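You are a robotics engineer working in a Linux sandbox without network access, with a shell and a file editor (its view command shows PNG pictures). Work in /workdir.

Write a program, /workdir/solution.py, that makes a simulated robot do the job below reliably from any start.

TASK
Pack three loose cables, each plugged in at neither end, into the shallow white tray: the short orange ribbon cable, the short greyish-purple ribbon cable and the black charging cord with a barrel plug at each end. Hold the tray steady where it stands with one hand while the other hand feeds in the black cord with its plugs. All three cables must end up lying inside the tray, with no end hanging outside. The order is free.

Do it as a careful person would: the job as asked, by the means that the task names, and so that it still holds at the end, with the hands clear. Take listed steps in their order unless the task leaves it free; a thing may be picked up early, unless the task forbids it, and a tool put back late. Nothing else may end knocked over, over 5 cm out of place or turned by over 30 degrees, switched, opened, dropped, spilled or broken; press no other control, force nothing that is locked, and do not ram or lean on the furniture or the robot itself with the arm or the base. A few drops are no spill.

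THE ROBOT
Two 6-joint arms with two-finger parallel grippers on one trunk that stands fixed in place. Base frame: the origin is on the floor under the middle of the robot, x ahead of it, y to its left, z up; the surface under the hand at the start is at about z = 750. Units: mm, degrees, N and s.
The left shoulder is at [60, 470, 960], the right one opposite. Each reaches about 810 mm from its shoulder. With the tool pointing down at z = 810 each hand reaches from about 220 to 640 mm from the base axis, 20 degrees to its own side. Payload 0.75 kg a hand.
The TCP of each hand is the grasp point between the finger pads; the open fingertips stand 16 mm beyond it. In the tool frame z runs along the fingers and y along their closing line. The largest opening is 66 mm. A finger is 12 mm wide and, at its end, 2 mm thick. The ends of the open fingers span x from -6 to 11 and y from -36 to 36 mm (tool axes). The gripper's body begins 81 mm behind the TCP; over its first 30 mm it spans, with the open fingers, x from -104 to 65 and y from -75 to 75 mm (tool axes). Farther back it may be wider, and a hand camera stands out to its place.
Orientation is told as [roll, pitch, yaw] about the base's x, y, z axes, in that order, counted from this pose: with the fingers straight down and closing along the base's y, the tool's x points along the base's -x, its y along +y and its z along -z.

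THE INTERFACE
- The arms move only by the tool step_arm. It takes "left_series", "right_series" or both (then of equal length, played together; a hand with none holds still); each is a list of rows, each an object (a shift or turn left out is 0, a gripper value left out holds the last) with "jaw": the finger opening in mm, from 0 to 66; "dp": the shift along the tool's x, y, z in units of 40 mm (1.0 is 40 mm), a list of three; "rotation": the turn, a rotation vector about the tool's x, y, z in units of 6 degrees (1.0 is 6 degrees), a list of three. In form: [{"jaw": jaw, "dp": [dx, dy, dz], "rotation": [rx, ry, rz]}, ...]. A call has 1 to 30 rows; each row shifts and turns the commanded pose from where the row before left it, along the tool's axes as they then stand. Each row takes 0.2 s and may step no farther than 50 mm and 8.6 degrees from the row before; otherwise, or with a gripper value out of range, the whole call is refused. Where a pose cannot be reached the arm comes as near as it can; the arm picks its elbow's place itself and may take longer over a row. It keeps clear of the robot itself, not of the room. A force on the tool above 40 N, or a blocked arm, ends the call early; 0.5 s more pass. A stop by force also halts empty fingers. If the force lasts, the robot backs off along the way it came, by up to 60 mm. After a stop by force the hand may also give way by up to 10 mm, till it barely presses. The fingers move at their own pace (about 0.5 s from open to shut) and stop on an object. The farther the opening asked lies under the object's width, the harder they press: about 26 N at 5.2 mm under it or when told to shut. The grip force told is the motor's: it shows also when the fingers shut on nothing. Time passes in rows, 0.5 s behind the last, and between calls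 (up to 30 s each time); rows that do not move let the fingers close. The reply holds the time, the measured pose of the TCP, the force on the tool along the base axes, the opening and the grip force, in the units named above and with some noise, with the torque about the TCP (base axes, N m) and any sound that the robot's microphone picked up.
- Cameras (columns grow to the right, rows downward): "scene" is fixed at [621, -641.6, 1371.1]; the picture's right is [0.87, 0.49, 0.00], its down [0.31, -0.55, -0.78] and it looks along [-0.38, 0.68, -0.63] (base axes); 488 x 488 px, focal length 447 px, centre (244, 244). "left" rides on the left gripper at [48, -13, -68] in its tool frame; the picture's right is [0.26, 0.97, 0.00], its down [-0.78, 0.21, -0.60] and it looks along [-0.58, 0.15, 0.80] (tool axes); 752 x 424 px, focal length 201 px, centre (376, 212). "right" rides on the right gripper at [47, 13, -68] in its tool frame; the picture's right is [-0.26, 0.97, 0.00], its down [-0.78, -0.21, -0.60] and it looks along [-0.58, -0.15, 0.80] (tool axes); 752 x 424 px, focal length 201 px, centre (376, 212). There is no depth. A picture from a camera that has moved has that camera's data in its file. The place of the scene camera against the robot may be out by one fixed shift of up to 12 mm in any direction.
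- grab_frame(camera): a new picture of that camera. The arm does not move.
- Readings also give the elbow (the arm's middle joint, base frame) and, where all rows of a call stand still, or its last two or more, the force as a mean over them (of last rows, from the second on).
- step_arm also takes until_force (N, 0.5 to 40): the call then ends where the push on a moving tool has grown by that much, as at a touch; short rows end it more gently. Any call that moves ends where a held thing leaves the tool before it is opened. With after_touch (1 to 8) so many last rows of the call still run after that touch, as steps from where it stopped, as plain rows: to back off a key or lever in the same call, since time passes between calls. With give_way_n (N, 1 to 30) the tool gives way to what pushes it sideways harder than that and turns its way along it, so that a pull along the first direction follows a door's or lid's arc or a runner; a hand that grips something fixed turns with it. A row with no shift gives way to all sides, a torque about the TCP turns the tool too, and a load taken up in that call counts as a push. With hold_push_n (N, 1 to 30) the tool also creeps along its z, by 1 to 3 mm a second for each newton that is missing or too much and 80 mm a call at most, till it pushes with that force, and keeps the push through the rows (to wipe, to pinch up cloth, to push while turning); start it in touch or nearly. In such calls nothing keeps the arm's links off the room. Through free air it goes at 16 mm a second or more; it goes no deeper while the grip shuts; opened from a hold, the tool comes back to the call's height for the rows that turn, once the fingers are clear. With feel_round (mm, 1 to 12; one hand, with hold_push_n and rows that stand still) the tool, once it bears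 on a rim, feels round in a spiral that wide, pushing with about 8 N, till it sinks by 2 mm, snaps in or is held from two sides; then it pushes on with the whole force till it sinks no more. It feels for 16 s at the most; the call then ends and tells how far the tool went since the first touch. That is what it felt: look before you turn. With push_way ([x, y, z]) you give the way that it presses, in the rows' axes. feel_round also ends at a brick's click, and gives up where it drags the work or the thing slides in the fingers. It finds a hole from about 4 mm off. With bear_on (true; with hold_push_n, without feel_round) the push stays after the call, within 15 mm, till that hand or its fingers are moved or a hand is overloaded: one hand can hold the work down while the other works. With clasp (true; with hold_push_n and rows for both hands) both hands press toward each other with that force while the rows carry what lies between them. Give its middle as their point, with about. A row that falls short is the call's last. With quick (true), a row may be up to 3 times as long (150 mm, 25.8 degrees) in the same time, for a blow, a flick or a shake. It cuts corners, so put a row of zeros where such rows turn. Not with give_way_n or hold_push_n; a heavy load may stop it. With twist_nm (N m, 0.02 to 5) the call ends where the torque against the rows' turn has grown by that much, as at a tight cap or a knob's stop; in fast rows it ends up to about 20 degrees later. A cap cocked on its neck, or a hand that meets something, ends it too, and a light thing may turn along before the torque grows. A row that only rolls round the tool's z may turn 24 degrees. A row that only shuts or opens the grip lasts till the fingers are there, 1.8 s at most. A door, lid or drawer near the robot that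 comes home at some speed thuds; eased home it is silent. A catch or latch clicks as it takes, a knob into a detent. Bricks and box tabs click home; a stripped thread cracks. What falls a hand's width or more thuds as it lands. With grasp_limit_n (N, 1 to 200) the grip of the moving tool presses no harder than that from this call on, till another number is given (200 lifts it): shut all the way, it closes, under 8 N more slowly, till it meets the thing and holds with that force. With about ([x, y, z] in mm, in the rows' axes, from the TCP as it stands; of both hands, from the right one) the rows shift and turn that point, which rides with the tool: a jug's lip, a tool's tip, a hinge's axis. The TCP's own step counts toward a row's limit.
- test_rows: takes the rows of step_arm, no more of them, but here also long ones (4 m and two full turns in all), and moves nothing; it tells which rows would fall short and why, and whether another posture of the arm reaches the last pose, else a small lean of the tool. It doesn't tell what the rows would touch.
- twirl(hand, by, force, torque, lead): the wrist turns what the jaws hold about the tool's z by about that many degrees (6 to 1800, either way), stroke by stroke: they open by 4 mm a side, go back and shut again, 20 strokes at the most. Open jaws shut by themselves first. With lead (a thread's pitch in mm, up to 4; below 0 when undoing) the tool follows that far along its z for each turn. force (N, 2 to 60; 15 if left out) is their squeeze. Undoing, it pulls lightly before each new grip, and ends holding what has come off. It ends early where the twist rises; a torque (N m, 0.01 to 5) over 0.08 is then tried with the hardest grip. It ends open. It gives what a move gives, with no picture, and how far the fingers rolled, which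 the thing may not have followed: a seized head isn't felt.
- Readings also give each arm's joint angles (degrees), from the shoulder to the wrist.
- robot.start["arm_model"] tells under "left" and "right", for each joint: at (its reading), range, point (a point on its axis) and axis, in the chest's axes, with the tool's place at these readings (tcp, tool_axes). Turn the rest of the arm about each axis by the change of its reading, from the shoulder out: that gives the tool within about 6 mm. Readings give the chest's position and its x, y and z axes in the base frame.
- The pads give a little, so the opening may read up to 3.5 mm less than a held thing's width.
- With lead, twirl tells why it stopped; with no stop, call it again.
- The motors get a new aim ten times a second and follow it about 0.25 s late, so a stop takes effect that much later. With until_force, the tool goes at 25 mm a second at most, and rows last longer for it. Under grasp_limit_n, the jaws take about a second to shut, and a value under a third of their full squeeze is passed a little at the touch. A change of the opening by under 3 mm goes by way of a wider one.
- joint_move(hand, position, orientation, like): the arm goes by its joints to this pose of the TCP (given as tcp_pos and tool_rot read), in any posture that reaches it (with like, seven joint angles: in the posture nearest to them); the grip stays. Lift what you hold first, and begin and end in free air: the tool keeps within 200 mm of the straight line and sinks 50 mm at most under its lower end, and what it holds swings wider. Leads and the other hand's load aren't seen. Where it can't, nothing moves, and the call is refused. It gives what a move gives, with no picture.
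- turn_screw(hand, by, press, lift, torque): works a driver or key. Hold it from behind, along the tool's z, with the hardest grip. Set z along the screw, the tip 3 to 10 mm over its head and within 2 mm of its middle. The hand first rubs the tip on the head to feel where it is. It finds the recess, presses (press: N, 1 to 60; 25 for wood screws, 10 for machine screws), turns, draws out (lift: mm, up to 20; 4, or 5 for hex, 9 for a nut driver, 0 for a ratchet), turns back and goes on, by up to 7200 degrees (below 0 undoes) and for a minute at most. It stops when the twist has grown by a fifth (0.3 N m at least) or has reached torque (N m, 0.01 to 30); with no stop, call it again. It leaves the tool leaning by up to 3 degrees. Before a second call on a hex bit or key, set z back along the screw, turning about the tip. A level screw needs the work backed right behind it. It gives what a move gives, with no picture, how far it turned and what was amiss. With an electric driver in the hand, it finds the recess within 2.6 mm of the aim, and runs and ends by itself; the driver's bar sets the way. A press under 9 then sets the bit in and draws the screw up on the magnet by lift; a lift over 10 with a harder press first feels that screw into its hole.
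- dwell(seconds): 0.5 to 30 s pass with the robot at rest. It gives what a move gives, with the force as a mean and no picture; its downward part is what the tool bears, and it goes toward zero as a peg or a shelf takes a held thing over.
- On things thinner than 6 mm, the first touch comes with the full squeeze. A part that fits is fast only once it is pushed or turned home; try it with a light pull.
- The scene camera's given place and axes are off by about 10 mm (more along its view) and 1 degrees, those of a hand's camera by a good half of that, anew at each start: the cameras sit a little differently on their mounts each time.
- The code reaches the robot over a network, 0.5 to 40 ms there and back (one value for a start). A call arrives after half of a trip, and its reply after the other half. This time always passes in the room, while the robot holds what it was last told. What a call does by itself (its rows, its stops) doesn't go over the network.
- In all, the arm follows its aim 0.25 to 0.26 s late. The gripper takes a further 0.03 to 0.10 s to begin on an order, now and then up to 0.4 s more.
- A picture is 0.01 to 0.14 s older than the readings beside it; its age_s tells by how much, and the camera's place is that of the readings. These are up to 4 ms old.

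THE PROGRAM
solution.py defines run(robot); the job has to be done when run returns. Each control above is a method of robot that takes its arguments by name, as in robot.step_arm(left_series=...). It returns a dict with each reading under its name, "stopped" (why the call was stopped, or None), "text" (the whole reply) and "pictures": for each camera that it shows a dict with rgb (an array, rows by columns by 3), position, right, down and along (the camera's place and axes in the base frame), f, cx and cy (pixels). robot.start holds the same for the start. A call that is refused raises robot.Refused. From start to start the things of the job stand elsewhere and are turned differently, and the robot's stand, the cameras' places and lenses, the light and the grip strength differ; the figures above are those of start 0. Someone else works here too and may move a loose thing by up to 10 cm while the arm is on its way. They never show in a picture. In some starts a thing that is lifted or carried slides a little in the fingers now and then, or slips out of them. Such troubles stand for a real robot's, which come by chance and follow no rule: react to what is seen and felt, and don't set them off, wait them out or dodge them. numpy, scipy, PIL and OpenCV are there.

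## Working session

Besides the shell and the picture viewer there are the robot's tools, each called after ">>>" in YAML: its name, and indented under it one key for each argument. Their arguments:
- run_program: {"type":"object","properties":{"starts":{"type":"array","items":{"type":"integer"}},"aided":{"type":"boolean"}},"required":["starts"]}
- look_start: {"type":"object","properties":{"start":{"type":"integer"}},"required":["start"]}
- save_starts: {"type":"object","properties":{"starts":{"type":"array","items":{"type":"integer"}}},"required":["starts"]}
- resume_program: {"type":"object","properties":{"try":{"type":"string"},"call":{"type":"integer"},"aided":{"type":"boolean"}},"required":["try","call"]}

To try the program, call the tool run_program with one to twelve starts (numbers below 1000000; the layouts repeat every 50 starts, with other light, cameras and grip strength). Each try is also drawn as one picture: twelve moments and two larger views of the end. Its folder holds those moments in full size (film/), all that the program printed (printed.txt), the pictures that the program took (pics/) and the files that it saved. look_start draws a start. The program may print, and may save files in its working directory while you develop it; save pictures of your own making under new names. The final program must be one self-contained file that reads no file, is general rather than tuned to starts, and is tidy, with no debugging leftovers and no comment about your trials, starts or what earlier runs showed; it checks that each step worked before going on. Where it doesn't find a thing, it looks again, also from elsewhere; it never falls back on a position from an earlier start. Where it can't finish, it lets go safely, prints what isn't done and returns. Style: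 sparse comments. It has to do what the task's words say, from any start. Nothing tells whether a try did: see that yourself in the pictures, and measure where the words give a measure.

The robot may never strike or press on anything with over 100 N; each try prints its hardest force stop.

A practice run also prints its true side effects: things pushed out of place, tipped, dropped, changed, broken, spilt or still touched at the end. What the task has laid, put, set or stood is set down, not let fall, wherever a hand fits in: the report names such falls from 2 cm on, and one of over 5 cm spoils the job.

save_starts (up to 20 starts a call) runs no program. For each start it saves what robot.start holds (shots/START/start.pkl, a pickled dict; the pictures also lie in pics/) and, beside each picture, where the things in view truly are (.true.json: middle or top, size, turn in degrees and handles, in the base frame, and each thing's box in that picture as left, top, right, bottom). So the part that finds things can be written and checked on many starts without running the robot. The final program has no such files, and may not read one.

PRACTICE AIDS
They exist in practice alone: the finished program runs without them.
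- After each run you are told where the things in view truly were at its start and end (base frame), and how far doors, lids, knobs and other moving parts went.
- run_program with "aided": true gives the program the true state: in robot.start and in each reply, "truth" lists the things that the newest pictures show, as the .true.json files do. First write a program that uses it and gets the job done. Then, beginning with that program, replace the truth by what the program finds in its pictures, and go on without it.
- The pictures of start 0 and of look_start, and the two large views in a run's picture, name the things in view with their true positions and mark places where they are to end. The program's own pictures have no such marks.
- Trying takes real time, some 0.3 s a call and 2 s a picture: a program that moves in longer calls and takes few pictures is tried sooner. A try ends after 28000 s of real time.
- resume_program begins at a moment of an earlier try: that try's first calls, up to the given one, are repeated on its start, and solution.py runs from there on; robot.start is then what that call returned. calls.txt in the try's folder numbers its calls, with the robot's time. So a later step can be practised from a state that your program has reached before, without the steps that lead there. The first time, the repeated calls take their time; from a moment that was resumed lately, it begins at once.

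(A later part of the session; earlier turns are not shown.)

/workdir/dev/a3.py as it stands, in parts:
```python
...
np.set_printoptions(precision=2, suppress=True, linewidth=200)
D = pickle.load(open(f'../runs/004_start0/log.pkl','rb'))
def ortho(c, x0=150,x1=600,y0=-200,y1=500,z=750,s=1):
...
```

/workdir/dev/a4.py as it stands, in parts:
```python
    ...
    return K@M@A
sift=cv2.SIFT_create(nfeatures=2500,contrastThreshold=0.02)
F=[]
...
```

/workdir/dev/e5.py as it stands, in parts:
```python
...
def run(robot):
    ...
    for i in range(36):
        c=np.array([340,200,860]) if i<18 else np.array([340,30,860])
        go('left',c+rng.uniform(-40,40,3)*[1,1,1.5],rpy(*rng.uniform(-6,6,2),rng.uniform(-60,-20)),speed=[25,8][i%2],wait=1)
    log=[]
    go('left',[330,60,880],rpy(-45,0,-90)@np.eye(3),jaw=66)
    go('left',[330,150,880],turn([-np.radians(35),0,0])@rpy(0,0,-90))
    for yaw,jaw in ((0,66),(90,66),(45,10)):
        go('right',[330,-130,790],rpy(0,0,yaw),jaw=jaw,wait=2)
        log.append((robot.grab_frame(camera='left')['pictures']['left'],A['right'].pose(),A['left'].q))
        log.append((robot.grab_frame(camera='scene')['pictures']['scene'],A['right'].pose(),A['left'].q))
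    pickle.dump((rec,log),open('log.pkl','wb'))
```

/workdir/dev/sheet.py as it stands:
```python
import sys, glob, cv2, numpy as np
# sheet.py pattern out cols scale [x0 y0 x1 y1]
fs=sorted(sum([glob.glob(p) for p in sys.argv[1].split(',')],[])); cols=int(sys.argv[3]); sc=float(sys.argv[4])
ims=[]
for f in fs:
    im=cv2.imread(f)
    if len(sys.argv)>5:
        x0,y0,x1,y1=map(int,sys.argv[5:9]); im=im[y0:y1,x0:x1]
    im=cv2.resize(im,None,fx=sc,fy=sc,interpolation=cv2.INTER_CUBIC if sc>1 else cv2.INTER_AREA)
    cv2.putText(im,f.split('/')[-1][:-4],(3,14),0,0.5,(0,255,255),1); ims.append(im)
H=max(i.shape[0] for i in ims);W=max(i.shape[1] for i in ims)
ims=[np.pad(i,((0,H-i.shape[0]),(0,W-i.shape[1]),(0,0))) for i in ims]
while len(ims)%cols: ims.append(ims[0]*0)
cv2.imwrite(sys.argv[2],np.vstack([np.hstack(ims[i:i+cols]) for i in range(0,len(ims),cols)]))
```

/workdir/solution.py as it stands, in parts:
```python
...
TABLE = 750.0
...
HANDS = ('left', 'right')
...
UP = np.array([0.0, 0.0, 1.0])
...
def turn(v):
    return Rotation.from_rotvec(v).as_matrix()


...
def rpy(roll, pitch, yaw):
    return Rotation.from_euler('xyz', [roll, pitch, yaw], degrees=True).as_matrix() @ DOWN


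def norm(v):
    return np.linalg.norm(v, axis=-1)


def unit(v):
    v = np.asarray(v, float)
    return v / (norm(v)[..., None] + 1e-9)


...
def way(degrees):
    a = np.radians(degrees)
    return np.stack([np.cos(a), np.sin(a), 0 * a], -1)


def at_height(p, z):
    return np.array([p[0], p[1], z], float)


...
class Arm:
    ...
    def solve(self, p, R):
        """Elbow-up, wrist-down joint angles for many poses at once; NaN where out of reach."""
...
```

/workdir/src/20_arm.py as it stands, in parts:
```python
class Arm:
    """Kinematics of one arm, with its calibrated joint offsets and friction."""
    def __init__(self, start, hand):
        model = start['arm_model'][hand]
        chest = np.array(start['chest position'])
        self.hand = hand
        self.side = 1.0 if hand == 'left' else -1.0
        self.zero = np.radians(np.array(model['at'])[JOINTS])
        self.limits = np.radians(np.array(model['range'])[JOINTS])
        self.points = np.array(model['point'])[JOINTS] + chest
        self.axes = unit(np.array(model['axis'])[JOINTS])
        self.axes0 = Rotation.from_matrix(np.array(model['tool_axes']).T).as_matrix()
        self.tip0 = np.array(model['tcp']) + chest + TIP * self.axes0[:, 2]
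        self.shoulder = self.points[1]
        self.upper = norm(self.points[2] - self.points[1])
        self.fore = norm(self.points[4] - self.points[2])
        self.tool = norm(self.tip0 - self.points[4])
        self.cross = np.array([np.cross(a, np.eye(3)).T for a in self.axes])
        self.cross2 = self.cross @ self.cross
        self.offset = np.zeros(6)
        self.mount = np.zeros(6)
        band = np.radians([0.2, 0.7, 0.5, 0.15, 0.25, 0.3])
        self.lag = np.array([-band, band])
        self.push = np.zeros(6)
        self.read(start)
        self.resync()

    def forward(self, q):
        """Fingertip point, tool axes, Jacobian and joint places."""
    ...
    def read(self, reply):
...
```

View /workdir/v/s.png

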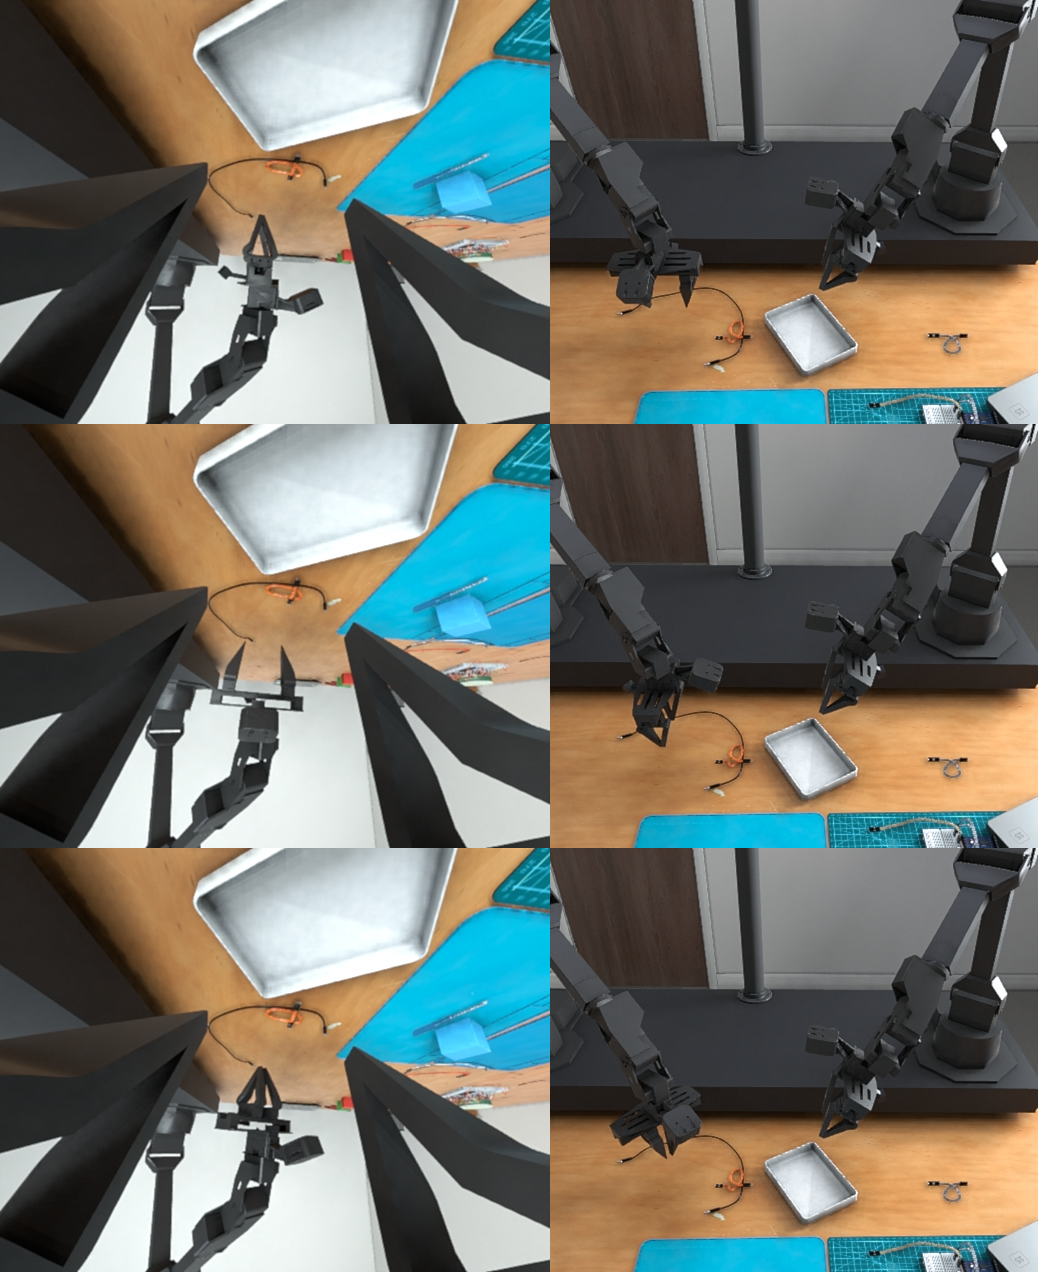

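```bash
cd /workdir; python3 - <<'EOF'
import pickle,cv2,numpy as np
exec(open('src/10_head.py').read());exec(open('src/20_arm.py').read())
rec,log=pickle.load(open(f'runs/007_start0/log.pkl','rb'))
a=Arm(pickle.load(open('shots/0/start.pkl','rb')),'left')
off=np.radians([0.25,0.3,-0.4,-0.3,0.1,-2.7])
out=[]
for i,ax in ((0,0),(2,1)):
    c,(p,R),q=log[i]
    p0,R0=a.forward(q)[:2];p1,R1=a.forward(q+off)[:2]
    C=np.array([c['right'],c['down'],c['along']]).T
    pos=p1+R1@(R0.T@(c['position']-p0)+[-0.7,-3.4,3.6]); C=R1@R0.T@C
    K=np.array([[c['f'],0,c['cx']-.5],[0,c['f'],c['cy']-.5],[0,0,1]])
    s=.4
    A=np.c_[R[:,ax]*s,R[:,2]*s,p+[2,0,-1]-R[:,ax]*140-R[:,2]*260-pos]
    im=cv2.warpPerspective(c['rgb'][:,:,::-1],K@C.T@A,(700,700),flags=cv2.INTER_CUBIC|cv2.WARP_INVERSE_MAP)
    im=(255*(im/255)**.6).astype(np.uint8)
    for v in range(-140,141,20):
        u=int((v+140)/s); cv2.line(im,(u,0),(u,700),(0,0,255) if v==0 else (0,200,0),1); cv2.putText(im,str(v),(u,12),0,.4,(0,0,255))
    for v in range(-260,21,20):
        u=int((v+260)/s); cv2.line(im,(0,u),(700,u),(0,200,0),1); cv2.putText(im,str(v),(0,u),0,.4,(0,0,255))
    out.append(im)
# slab
D = pickle.load(open(f'runs/004_start0/log.pkl','rb')); P,RR=pickle.load(open('runs/004_start0/free.pkl','rb'))
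o2=[]
for i in (6,0):
    c=D['rec'][i]['pictures']['left']; im=(255*(c['rgb'][:,:,::-1]/255)**.45).astype(np.uint8).copy()
    K=np.array([[c['f'],0,c['cx']-.5],[0,c['f'],c['cy']-.5],[0,0,1]])
    for x,z,col in ((180,833,(0,0,255)),(180,793,(0,255,0)),(200,750,(255,0,0))):
        for y in range(0,700,20):
            v=K@RR[i].T@(np.array([x,y,z])-P[i])
            if v[2]>0: cv2.circle(im,(int(v[0]/v[2]),int(v[1]/v[2])),2,col,-1)
    o2.append(im[:,52:])
cv2.imwrite('v/s.png',np.vstack([np.hstack(out),np.hstack(o2)]))
EOF
```

```text
(no output)
```

View /workdir/v/s.png

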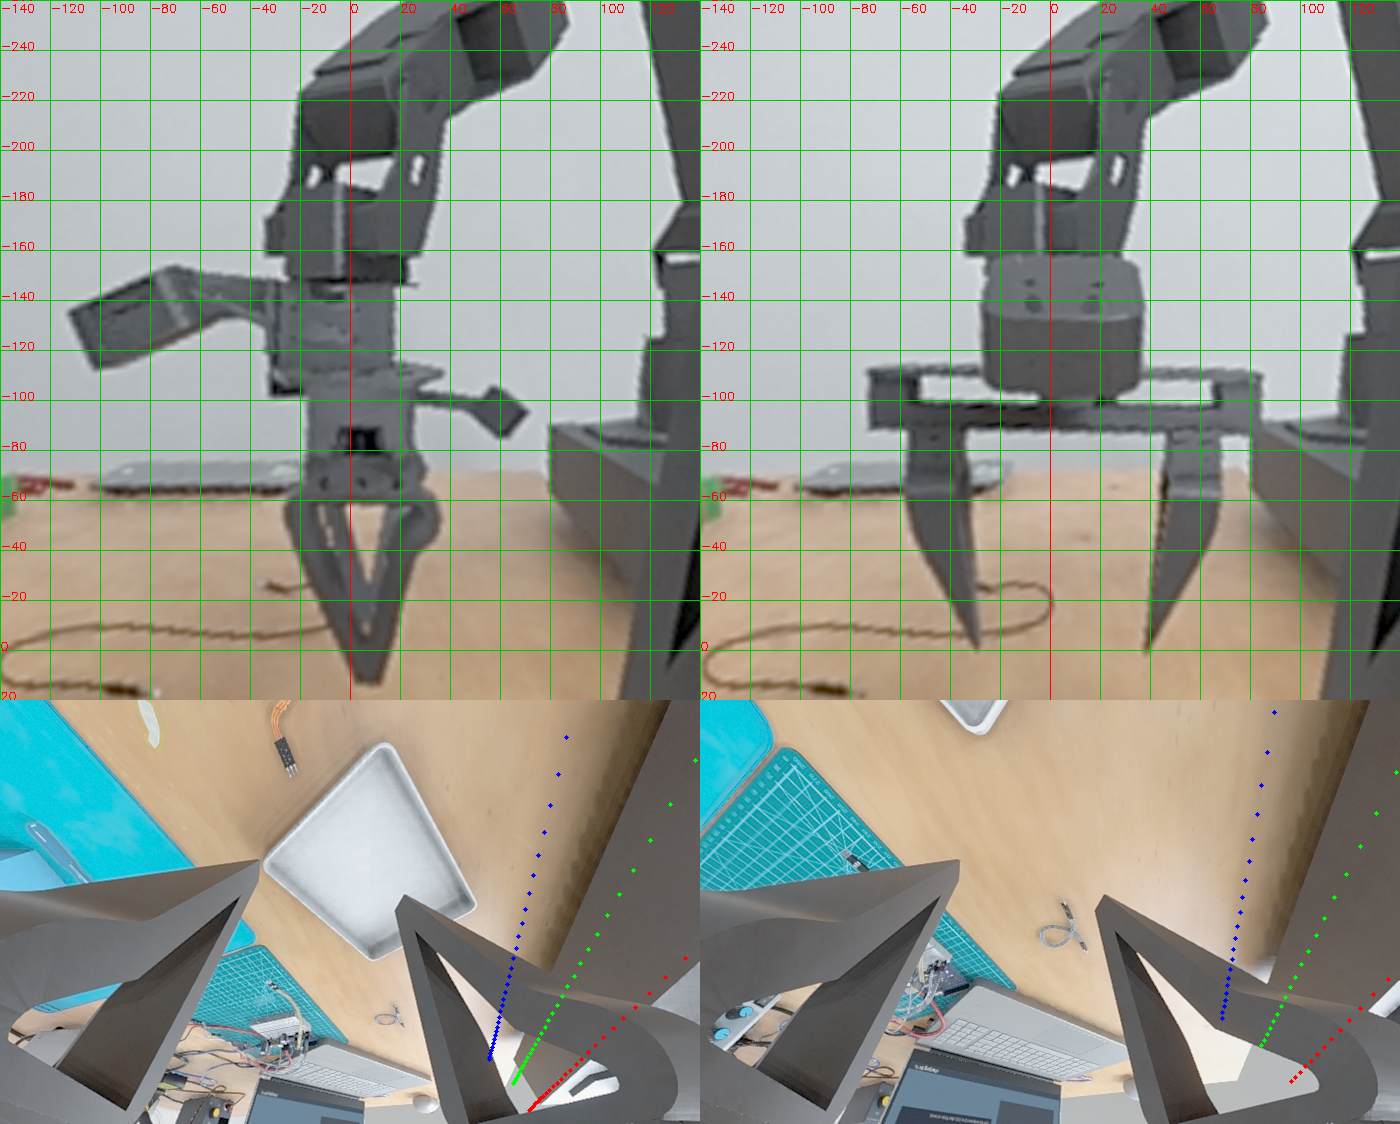

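```bash
cd /workdir; python3 - <<'EOF'
import pickle,cv2,numpy as np
D = pickle.load(open(f'runs/004_start0/log.pkl','rb')); P,RR=pickle.load(open('runs/004_start0/free.pkl','rb'))
# x-z silhouette profile: average colour along y for each (x,z) in several views
outs=[]
for i,L in enumerate(D['rec']):
    c=L['pictures'][L['hand']]
    K=np.array([[c['f'],0,c['cx']-.5],[0,c['f'],c['cy']-.5],[0,0,1]])
    x,z=np.meshgrid(np.arange(120,240,.5),np.arange(860,740,-.5))
    best=None
    for y in P[i][1]+np.arange(-200,201,25):
        v=(np.dstack([x,x*0+y,z])-P[i])@RR[i]@K.T
        u=v[...,:2]/v[...,2:]
        ok=(v[...,2]>0)&(u[...,0]>0)&(u[...,0]<751)&(u[...,1]>0)&(u[...,1]<160)
        if best is None or ok.sum()>best[0]: best=(ok.sum(),u,ok)
    if best[0]>0.55*x.size:
        im=cv2.remap(c['rgb'][:,:,::-1].copy(),best[1].astype(np.float32),None,cv2.INTER_LINEAR)
        im=(255*(im/255)**.45).astype(np.uint8)
        for a in range(0,240,40): im[a,::3]=(0,255,0); im[::3,a]=(0,255,0)
        cv2.putText(im,str(P[i].round()),(0,230),0,.4,(0,0,255))
        outs.append(im)
print(len(outs)); outs=outs[:6]
cv2.imwrite('v/s.png',np.hstack(outs))
EOF
```

```text
21
```

View /workdir/v/s.png

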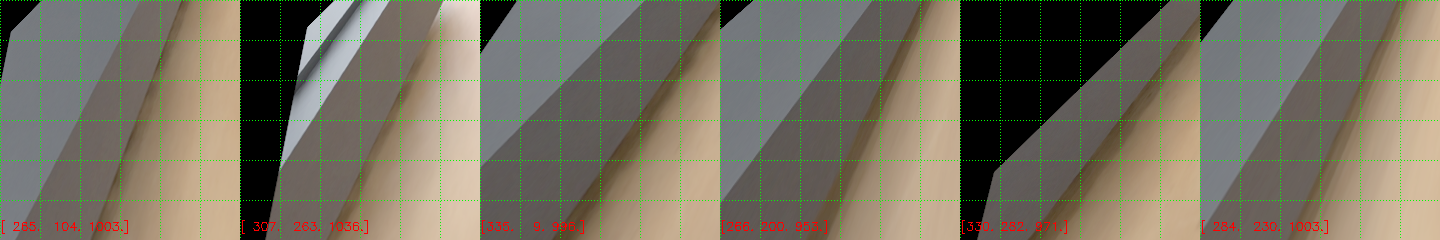

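```bash
cd /workdir
cat > src/25_shape.py <<'EOF'

def box(x, y, z):
    return np.array([[a, b, c] for a in x for b in y for c in z], float)


def hand_solids(jaw):
    """Convex parts of a gripper as corner points, from the fingertips in tool axes."""
    solids = [box((-32, 32), (-77, 77), (-115, -87)), box((-33, 33), (-33, 33), (-235, -110)),
              box((-113, -30), (-30, 30), (-157, -100)), box((25, 66), (-24, 24), (-106, -78))]
    for s in (-1, 1):
        y = s * jaw / 2
        solids.append(np.vstack([box((-3, 8), (y, y + s * 3), (0,)), box((-18, 21), (y, y + s * 20), (-38,)),
                                 box((-27, 29), (y, y + s * 26), (-56, -90))]))
    return solids


def hand_balls(jaw):
    """Balls (x, y, z, radius) that cover a gripper, in the same axes."""
    balls = [(0, y, -101, 27) for y in (-58, -30, 0, 30, 58)]
    balls += [(0, 0, z, 38) for z in (-135, -175, -215)]
    balls += [(x, y, z, 27) for x, z in ((-88, -124), (-55, -134)) for y in (-8, 8)]
    balls += [(50, y, -92, 16) for y in (-10, 10)]
    for s in (-1, 1):
        y = s * jaw / 2
        balls += [(2, y + s * 2, -7, 7), (2, y + s * 5, -20, 13), (1, y + s * 9, -37, 20)]
        balls += [(x, y + s * 12, -64, 20) for x in (-10, 12)]
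    return np.array(balls, float)


def balls_at(p, R, jaw):
    balls = hand_balls(jaw)
    return np.asarray(p)[..., None, :] + balls[:, :3] @ np.swapaxes(R, -1, -2), balls[:, 3]


def forearm_balls(arm, q):
    points = arm.forward(q)[3]
    t = np.linspace(0, 1, 8)[:, None]
    return points[2] * (1 - t) + points[4] * t, np.full(8, 36.0)


def slab_gap(centres, radii):
    """Distance to the plate that the arms stand on."""
    d = np.stack([centres[..., 0] - 177, centres[..., 2] - 835], -1)
    return (norm(np.maximum(d, 0)) - radii).min(-1)


def gap_between(a, b):
    return (norm(a[0][..., None, :] - b[0]) - a[1][:, None] - b[1]).min((-1, -2))

EOF
cat > src/30_view.py <<'EOF'

class Grid:
    """A top-down raster; columns run along x and rows along y."""

    def __init__(self, low, high, step):
        self.low, self.step = np.array(low[:2], float), step
        self.size = tuple(int(n) for n in np.ceil((np.array(high[:2]) - self.low) / step))

    def world(self, cells):
        return self.low + np.asarray(cells) * self.step

    def cells(self, points):
        return (np.asarray(points)[..., :2] - self.low) / self.step

    def points(self, z):
        rows, columns = np.mgrid[:self.size[1], :self.size[0]]
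        return np.dstack([self.world(np.dstack([columns, rows])), np.full(rows.shape, z)])

    def where(self, mask):
        return self.world(np.argwhere(mask)[:, ::-1])


class View:
    """A hand camera's picture, with its calibrated place and the pixels that the arms leave free."""

    def __init__(self, picture, arm, other):
        self.rgb = np.asarray(picture['rgb'], np.float32)
        f = picture['f']
        self.K = np.array([[f, 0, picture['cx'] - 0.5], [0, f, picture['cy'] - 0.5], [0, 0, 1]])
        self.arm, self.other = arm, other
        self.q, self.jaw, self.other_q, self.other_jaw = arm.q, arm.width, other.q, other.width
        axes = Rotation.from_matrix(np.array([picture[k] for k in ('right', 'down', 'along')]).T).as_matrix()
        p, R = arm.forward(self.q)[:2]
        self.on_tool = (R.T @ (np.array(picture['position']) - p), R.T @ axes)
        self.place(arm.offset, arm.mount)
        self.mask_arms()

    def place(self, offset, mount):
        p, R = self.arm.forward(self.q + offset)[:2]
        self.tool = (p, R)
        self.eye = p + R @ (self.on_tool[0] + mount[:3])
        self.axes = R @ turn(mount[3:]) @ self.on_tool[1]

    def mask_arms(self):
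        p, R = self.tool
        solids = [p + s @ R.T for s in hand_solids(self.jaw)[-2:]]
        p, R, _, joints = self.other.forward(self.other_q + self.other.offset)
        solids += [p + s @ R.T for s in hand_solids(self.other_jaw)]
        cube = box(*[(-34, 34)] * 3)
        solids += [np.vstack([joints[i] + cube, joints[j] + cube]) for i, j in ((1, 2), (2, 4))]
        solids.append(box((-100, 178), (-700, 700), (768, 835)))
        hidden = np.zeros(self.rgb.shape[:2], np.uint8)
        for solid in solids:
            c = (solid - self.eye) @ self.axes
            front, back = c[c[:, 2] > 4], c[c[:, 2] <= 4]
            if len(front) == 0:
                continue
            cuts = [a + (b - a) * (a[2] - 4) / (a[2] - b[2]) for a in front for b in back]
            c = np.vstack([front] + cuts) @ self.K.T
            cv2.fillConvexPoly(hidden, cv2.convexHull((c[:, :2] / c[:, 2:]).astype(np.int32)), 1)
        self.free = cv2.dilate(hidden, disc(4)) == 0

    def project(self, points):
        c = (points - self.eye) @ self.axes @ self.K.T
        return np.where(c[..., 2:] > 10, c[..., :2] / np.maximum(c[..., 2:], 10), -99.0)

    def hit(self, pixels, z):
        rays = np.c_[pixels, np.ones(len(pixels))] @ np.linalg.inv(self.K).T @ self.axes.T
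        return self.eye + rays * (z - self.eye[2]) / rays[:, 2:]

    def sample(self, image, points):
        """The image's values at these points, NaN where they aren't seen."""
        uv = self.project(points)
        return ndimage.map_coordinates(image, [uv[..., 1], uv[..., 0]], order=1, cval=np.nan)

    def flatten(self, image, grid, z, outside=np.nan):
        plane = np.c_[np.eye(3)[:, :2] * grid.step, at_height(grid.low, z) - self.eye]
        H = self.K @ self.axes.T @ plane
        flat = cv2.warpPerspective(image, H, grid.size, flags=cv2.INTER_LINEAR | cv2.WARP_INVERSE_MAP,
                                   borderValue=(outside,) * 3)
        depth = H[2, 0] * np.arange(grid.size[0]) + H[2, 1] * np.arange(grid.size[1])[:, None] + H[2, 2]
        flat[depth < 10] = outside
        return flat

    def masked(self, image):
        return np.where(self.free, image, np.nan).astype(np.float32)


def disc(radius):
    return cv2.getStructuringElement(cv2.MORPH_ELLIPSE, (2 * radius + 1, 2 * radius + 1))


def blur(image, mask, sigma):
    mask = mask.astype(np.float32)
    return (cv2.GaussianBlur(np.nan_to_num(image) * mask, (0, 0), sigma)
            / (cv2.GaussianBlur(mask, (0, 0), sigma) + 1e-4))


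def grain_features(view):
    """Upright SIFT features of the table top: places, pixels and descriptors."""
    grid = Grid((170, view.eye[1] - 380), (680, view.eye[1] + 380), 1.0)
    top = view.rgb.max(2)
    coloured = ((top - view.rgb.min(2) > 0.2 * top) & (top > 45)).astype(np.uint8)
    grey = np.where(cv2.erode(coloured, disc(2)) > 0, np.log(view.rgb.mean(2) + 5), np.nan)
    grey = view.flatten(view.masked(grey), grid, TABLE)
    seen = np.isfinite(grey) & (norm(grid.points(TABLE) - view.eye) < 460)
    detail = blur(grey, seen, 1.2) - blur(grey, seen, 8)
    detail = detail / np.sqrt(blur(detail ** 2, seen, 14) + 0.004 ** 2) * seen
    image = np.clip(128 + 40 * detail, 0, 255).astype(np.uint8)
    sift = cv2.SIFT_create(nfeatures=2500, contrastThreshold=0.02)
    keys = {k.pt: k for k in sift.detect(image, cv2.erode(seen.astype(np.uint8), disc(5)))}
    if len(keys) < 20:
        return None
    for key in keys.values():
        key.angle = 0
    keys, descriptors = sift.compute(image, list(keys.values()))
    places = grid.world([k.pt for k in keys])
    pixels = view.project(np.c_[places, np.full(len(places), TABLE)])
    return places.astype(np.float32), pixels, unit(descriptors).astype(np.float32)


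def match_features(a, b):
    if a is None or b is None:
        return None
    likeness = a[2] @ b[2].T
    for k in (0, 1):
        likeness[np.abs(a[0][:, None, k] - b[0][None, :, k]) > 80] = 0
    rows = np.arange(len(likeness))
    best = likeness.argmax(1)
    first = likeness[rows, best].copy()
    likeness[rows, best] = 0
    rows = rows[1 - first < 0.55 * (1 - likeness.max(1))]
    if len(rows) < 14:
        return None
    agree = cv2.findHomography(a[0][rows], b[0][best[rows]], cv2.RANSAC, 2.0)[1]
    rows = rows[agree[:, 0] > 0]
    if len(rows) < 14:
        return None
    rows = rows[np.linspace(0, len(rows) - 1, min(len(rows), 60)).astype(int)]
    return a[1][rows], b[1][best[rows]]


def calibrate(views, arms):
    """Fits joint offsets and camera mounts so that all views agree on the table; returns the misfit."""
    for view in views:
        if not hasattr(view, 'features'):
            view.features = grain_features(view)
    pairs = [(a, b, match_features(a.features, b.features)) for i, a in enumerate(views) for b in views[:i]]
    pairs = [p for p in pairs if p[2] is not None]
    if any(sum(arm in (a.arm, b.arm) for a, b, _ in pairs) < 12 for arm in arms):
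        return np.inf
    spread = np.tile(np.r_[np.radians([0.8, 0.4, 0.4, 3, 1.5, 2.5]), 5, 5, 5, np.radians([0.5] * 3)], 2)

    def misfit(x):
        x = (x * spread).reshape(2, 2, 6)
        for view in views:
            view.place(*x[arms.index(view.arm)])
        errors = []
        for a, b, (u, v) in pairs:
            p, q = a.hit(u, TABLE), b.hit(v, TABLE)
            errors.append((p - q)[:, :2] * (500 / (norm(p - a.eye) + norm(q - b.eye)))[:, None])
        return np.vstack(errors).ravel()

    x = np.zeros(24)
    for _ in range(8):
        r = misfit(x)
        J = np.array([(misfit(x + 1e-3 * e) - r) / 1e-3 for e in np.eye(24)]).T
        w = 0.1 / (1 + (r / max(0.7, 2 * np.median(np.abs(r)))) ** 2)
        x = x - np.linalg.solve(J.T @ (J * w[:, None]) + np.eye(24), J.T @ (r * w) + x)
    error = np.median(norm(misfit(x).reshape(-1, 2)))
    for arm, (offset, mount) in zip(arms, (x * spread).reshape(2, 2, 6)):
        arm.offset, arm.mount = offset, mount
    for view in views:
        view.mask_arms()
    return error

EOF
cat > dev/t_cal.py <<'EOF'
import pickle,glob,time,sys
for f in sorted(glob.glob('src/[123]*.py')): exec(open(f).read())
np.set_printoptions(precision=1, suppress=True, linewidth=200)
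for run in ['004_start0','004_start2']:
    D = pickle.load(open(f'runs/{run}/log.pkl','rb'))
    A={h:Arm(D['start'],h) for h in HANDS}; arms=list(A.values())
    V=[]
    for L in D['rec']:
        for a in arms: a.read(L)
        h=L['hand']; V.append(View(L['pictures'][h],A[h],A['left' if h=='right' else 'right']))
    tests=[('left',[340,150,752],rpy(0,0,-40)),('left',[380,-80,752],rpy(-25,0,40)),('right',[330,60,765],turn(np.cross(UP,way(65))*-1.0)@rpy(0,0,65)),('right',[400,-250,752],rpy(0,0,0))]
    Q=[A[h].solve(np.array(p,float),R) for h,p,R in tests]
    def tips(): return np.array([A[t[0]].forward(q+A[t[0]].offset)[0]-t[1] for t,q in zip(tests,Q)])
    t=time.time(); e=calibrate(V[0:22:2]+V[3:22:4]+V[22:44:2]+V[25:44:4],arms); ref=tips(); print(run,e,time.time()-t,ref.ravel())
    for k in range(3):
        sub=V[k*7:k*7+8]+V[22+k*7:22+k*7+8]
        t=time.time(); e=calibrate(sub,arms); print('   %.2f %.1fs'%(e,time.time()-t),(tips()-ref).ravel())
    if run=='004_start0':
        ims=[]
        for v in V[:3]+V[22:25]:
            v.place(v.arm.offset,v.arm.mount); v.mask_arms()
            im=v.rgb[:,:,::-1].astype(np.uint8).copy(); cs=cv2.findContours(v.free.astype(np.uint8),cv2.RETR_LIST,cv2.CHAIN_APPROX_NONE)[0]; cv2.drawContours(im,cs,-1,(0,255,0),1); ims.append(im)
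        cv2.imwrite('v/s.png',np.hstack([np.vstack(ims[:3]),np.vstack(ims[3:])]))
EOF
python3 dev/t_cal.py
```

```text
004_start0 0.6880953791742864 55.234453201293945 [  0.3  -1.3  -0.5  -0.5  -1.2  -0.5 -10.3   4.1  -1.3   0.6  -0.4  -0.3]
   0.68 12.9s [-0.4  0.1 -0.2 -0.5 -0.  -0.3  0.1  0.5  0.5  0.1  0.3  0.2]
   0.62 10.6s [ 0.4  0.1  0.   0.6  0.2  0.  -0.1 -0.3 -1.6  0.2 -0.1 -1. ]
   0.65 10.2s [-0.2 -0.   0.1 -0.1  0.   0.1 -0.8 -0.3 -0.  -0.4 -0.1  0.2]
004_start2 0.6389070812172114 47.32420015335083 [ 0.4 -4.5  1.5  2.9 -1.4  2.5 -6.7  0.6 -1.9  0.9 -2.2 -0.3]
   0.61 8.1s [ 0.2 -0.3 -0.3 -0.  -0.2 -0.4  0.4 -0.6  0.1  0.1 -0.2  0.2]
   0.66 9.1s [-0.   0.4  0.1  0.3  0.4  0.1  0.3  0.1  0.7  0.1  0.1  0.4]
   0.62 10.1s [0.4 0.3 0.6 0.6 0.3 0.8 0.2 0.2 0.  0.4 0.2 0. ]
```

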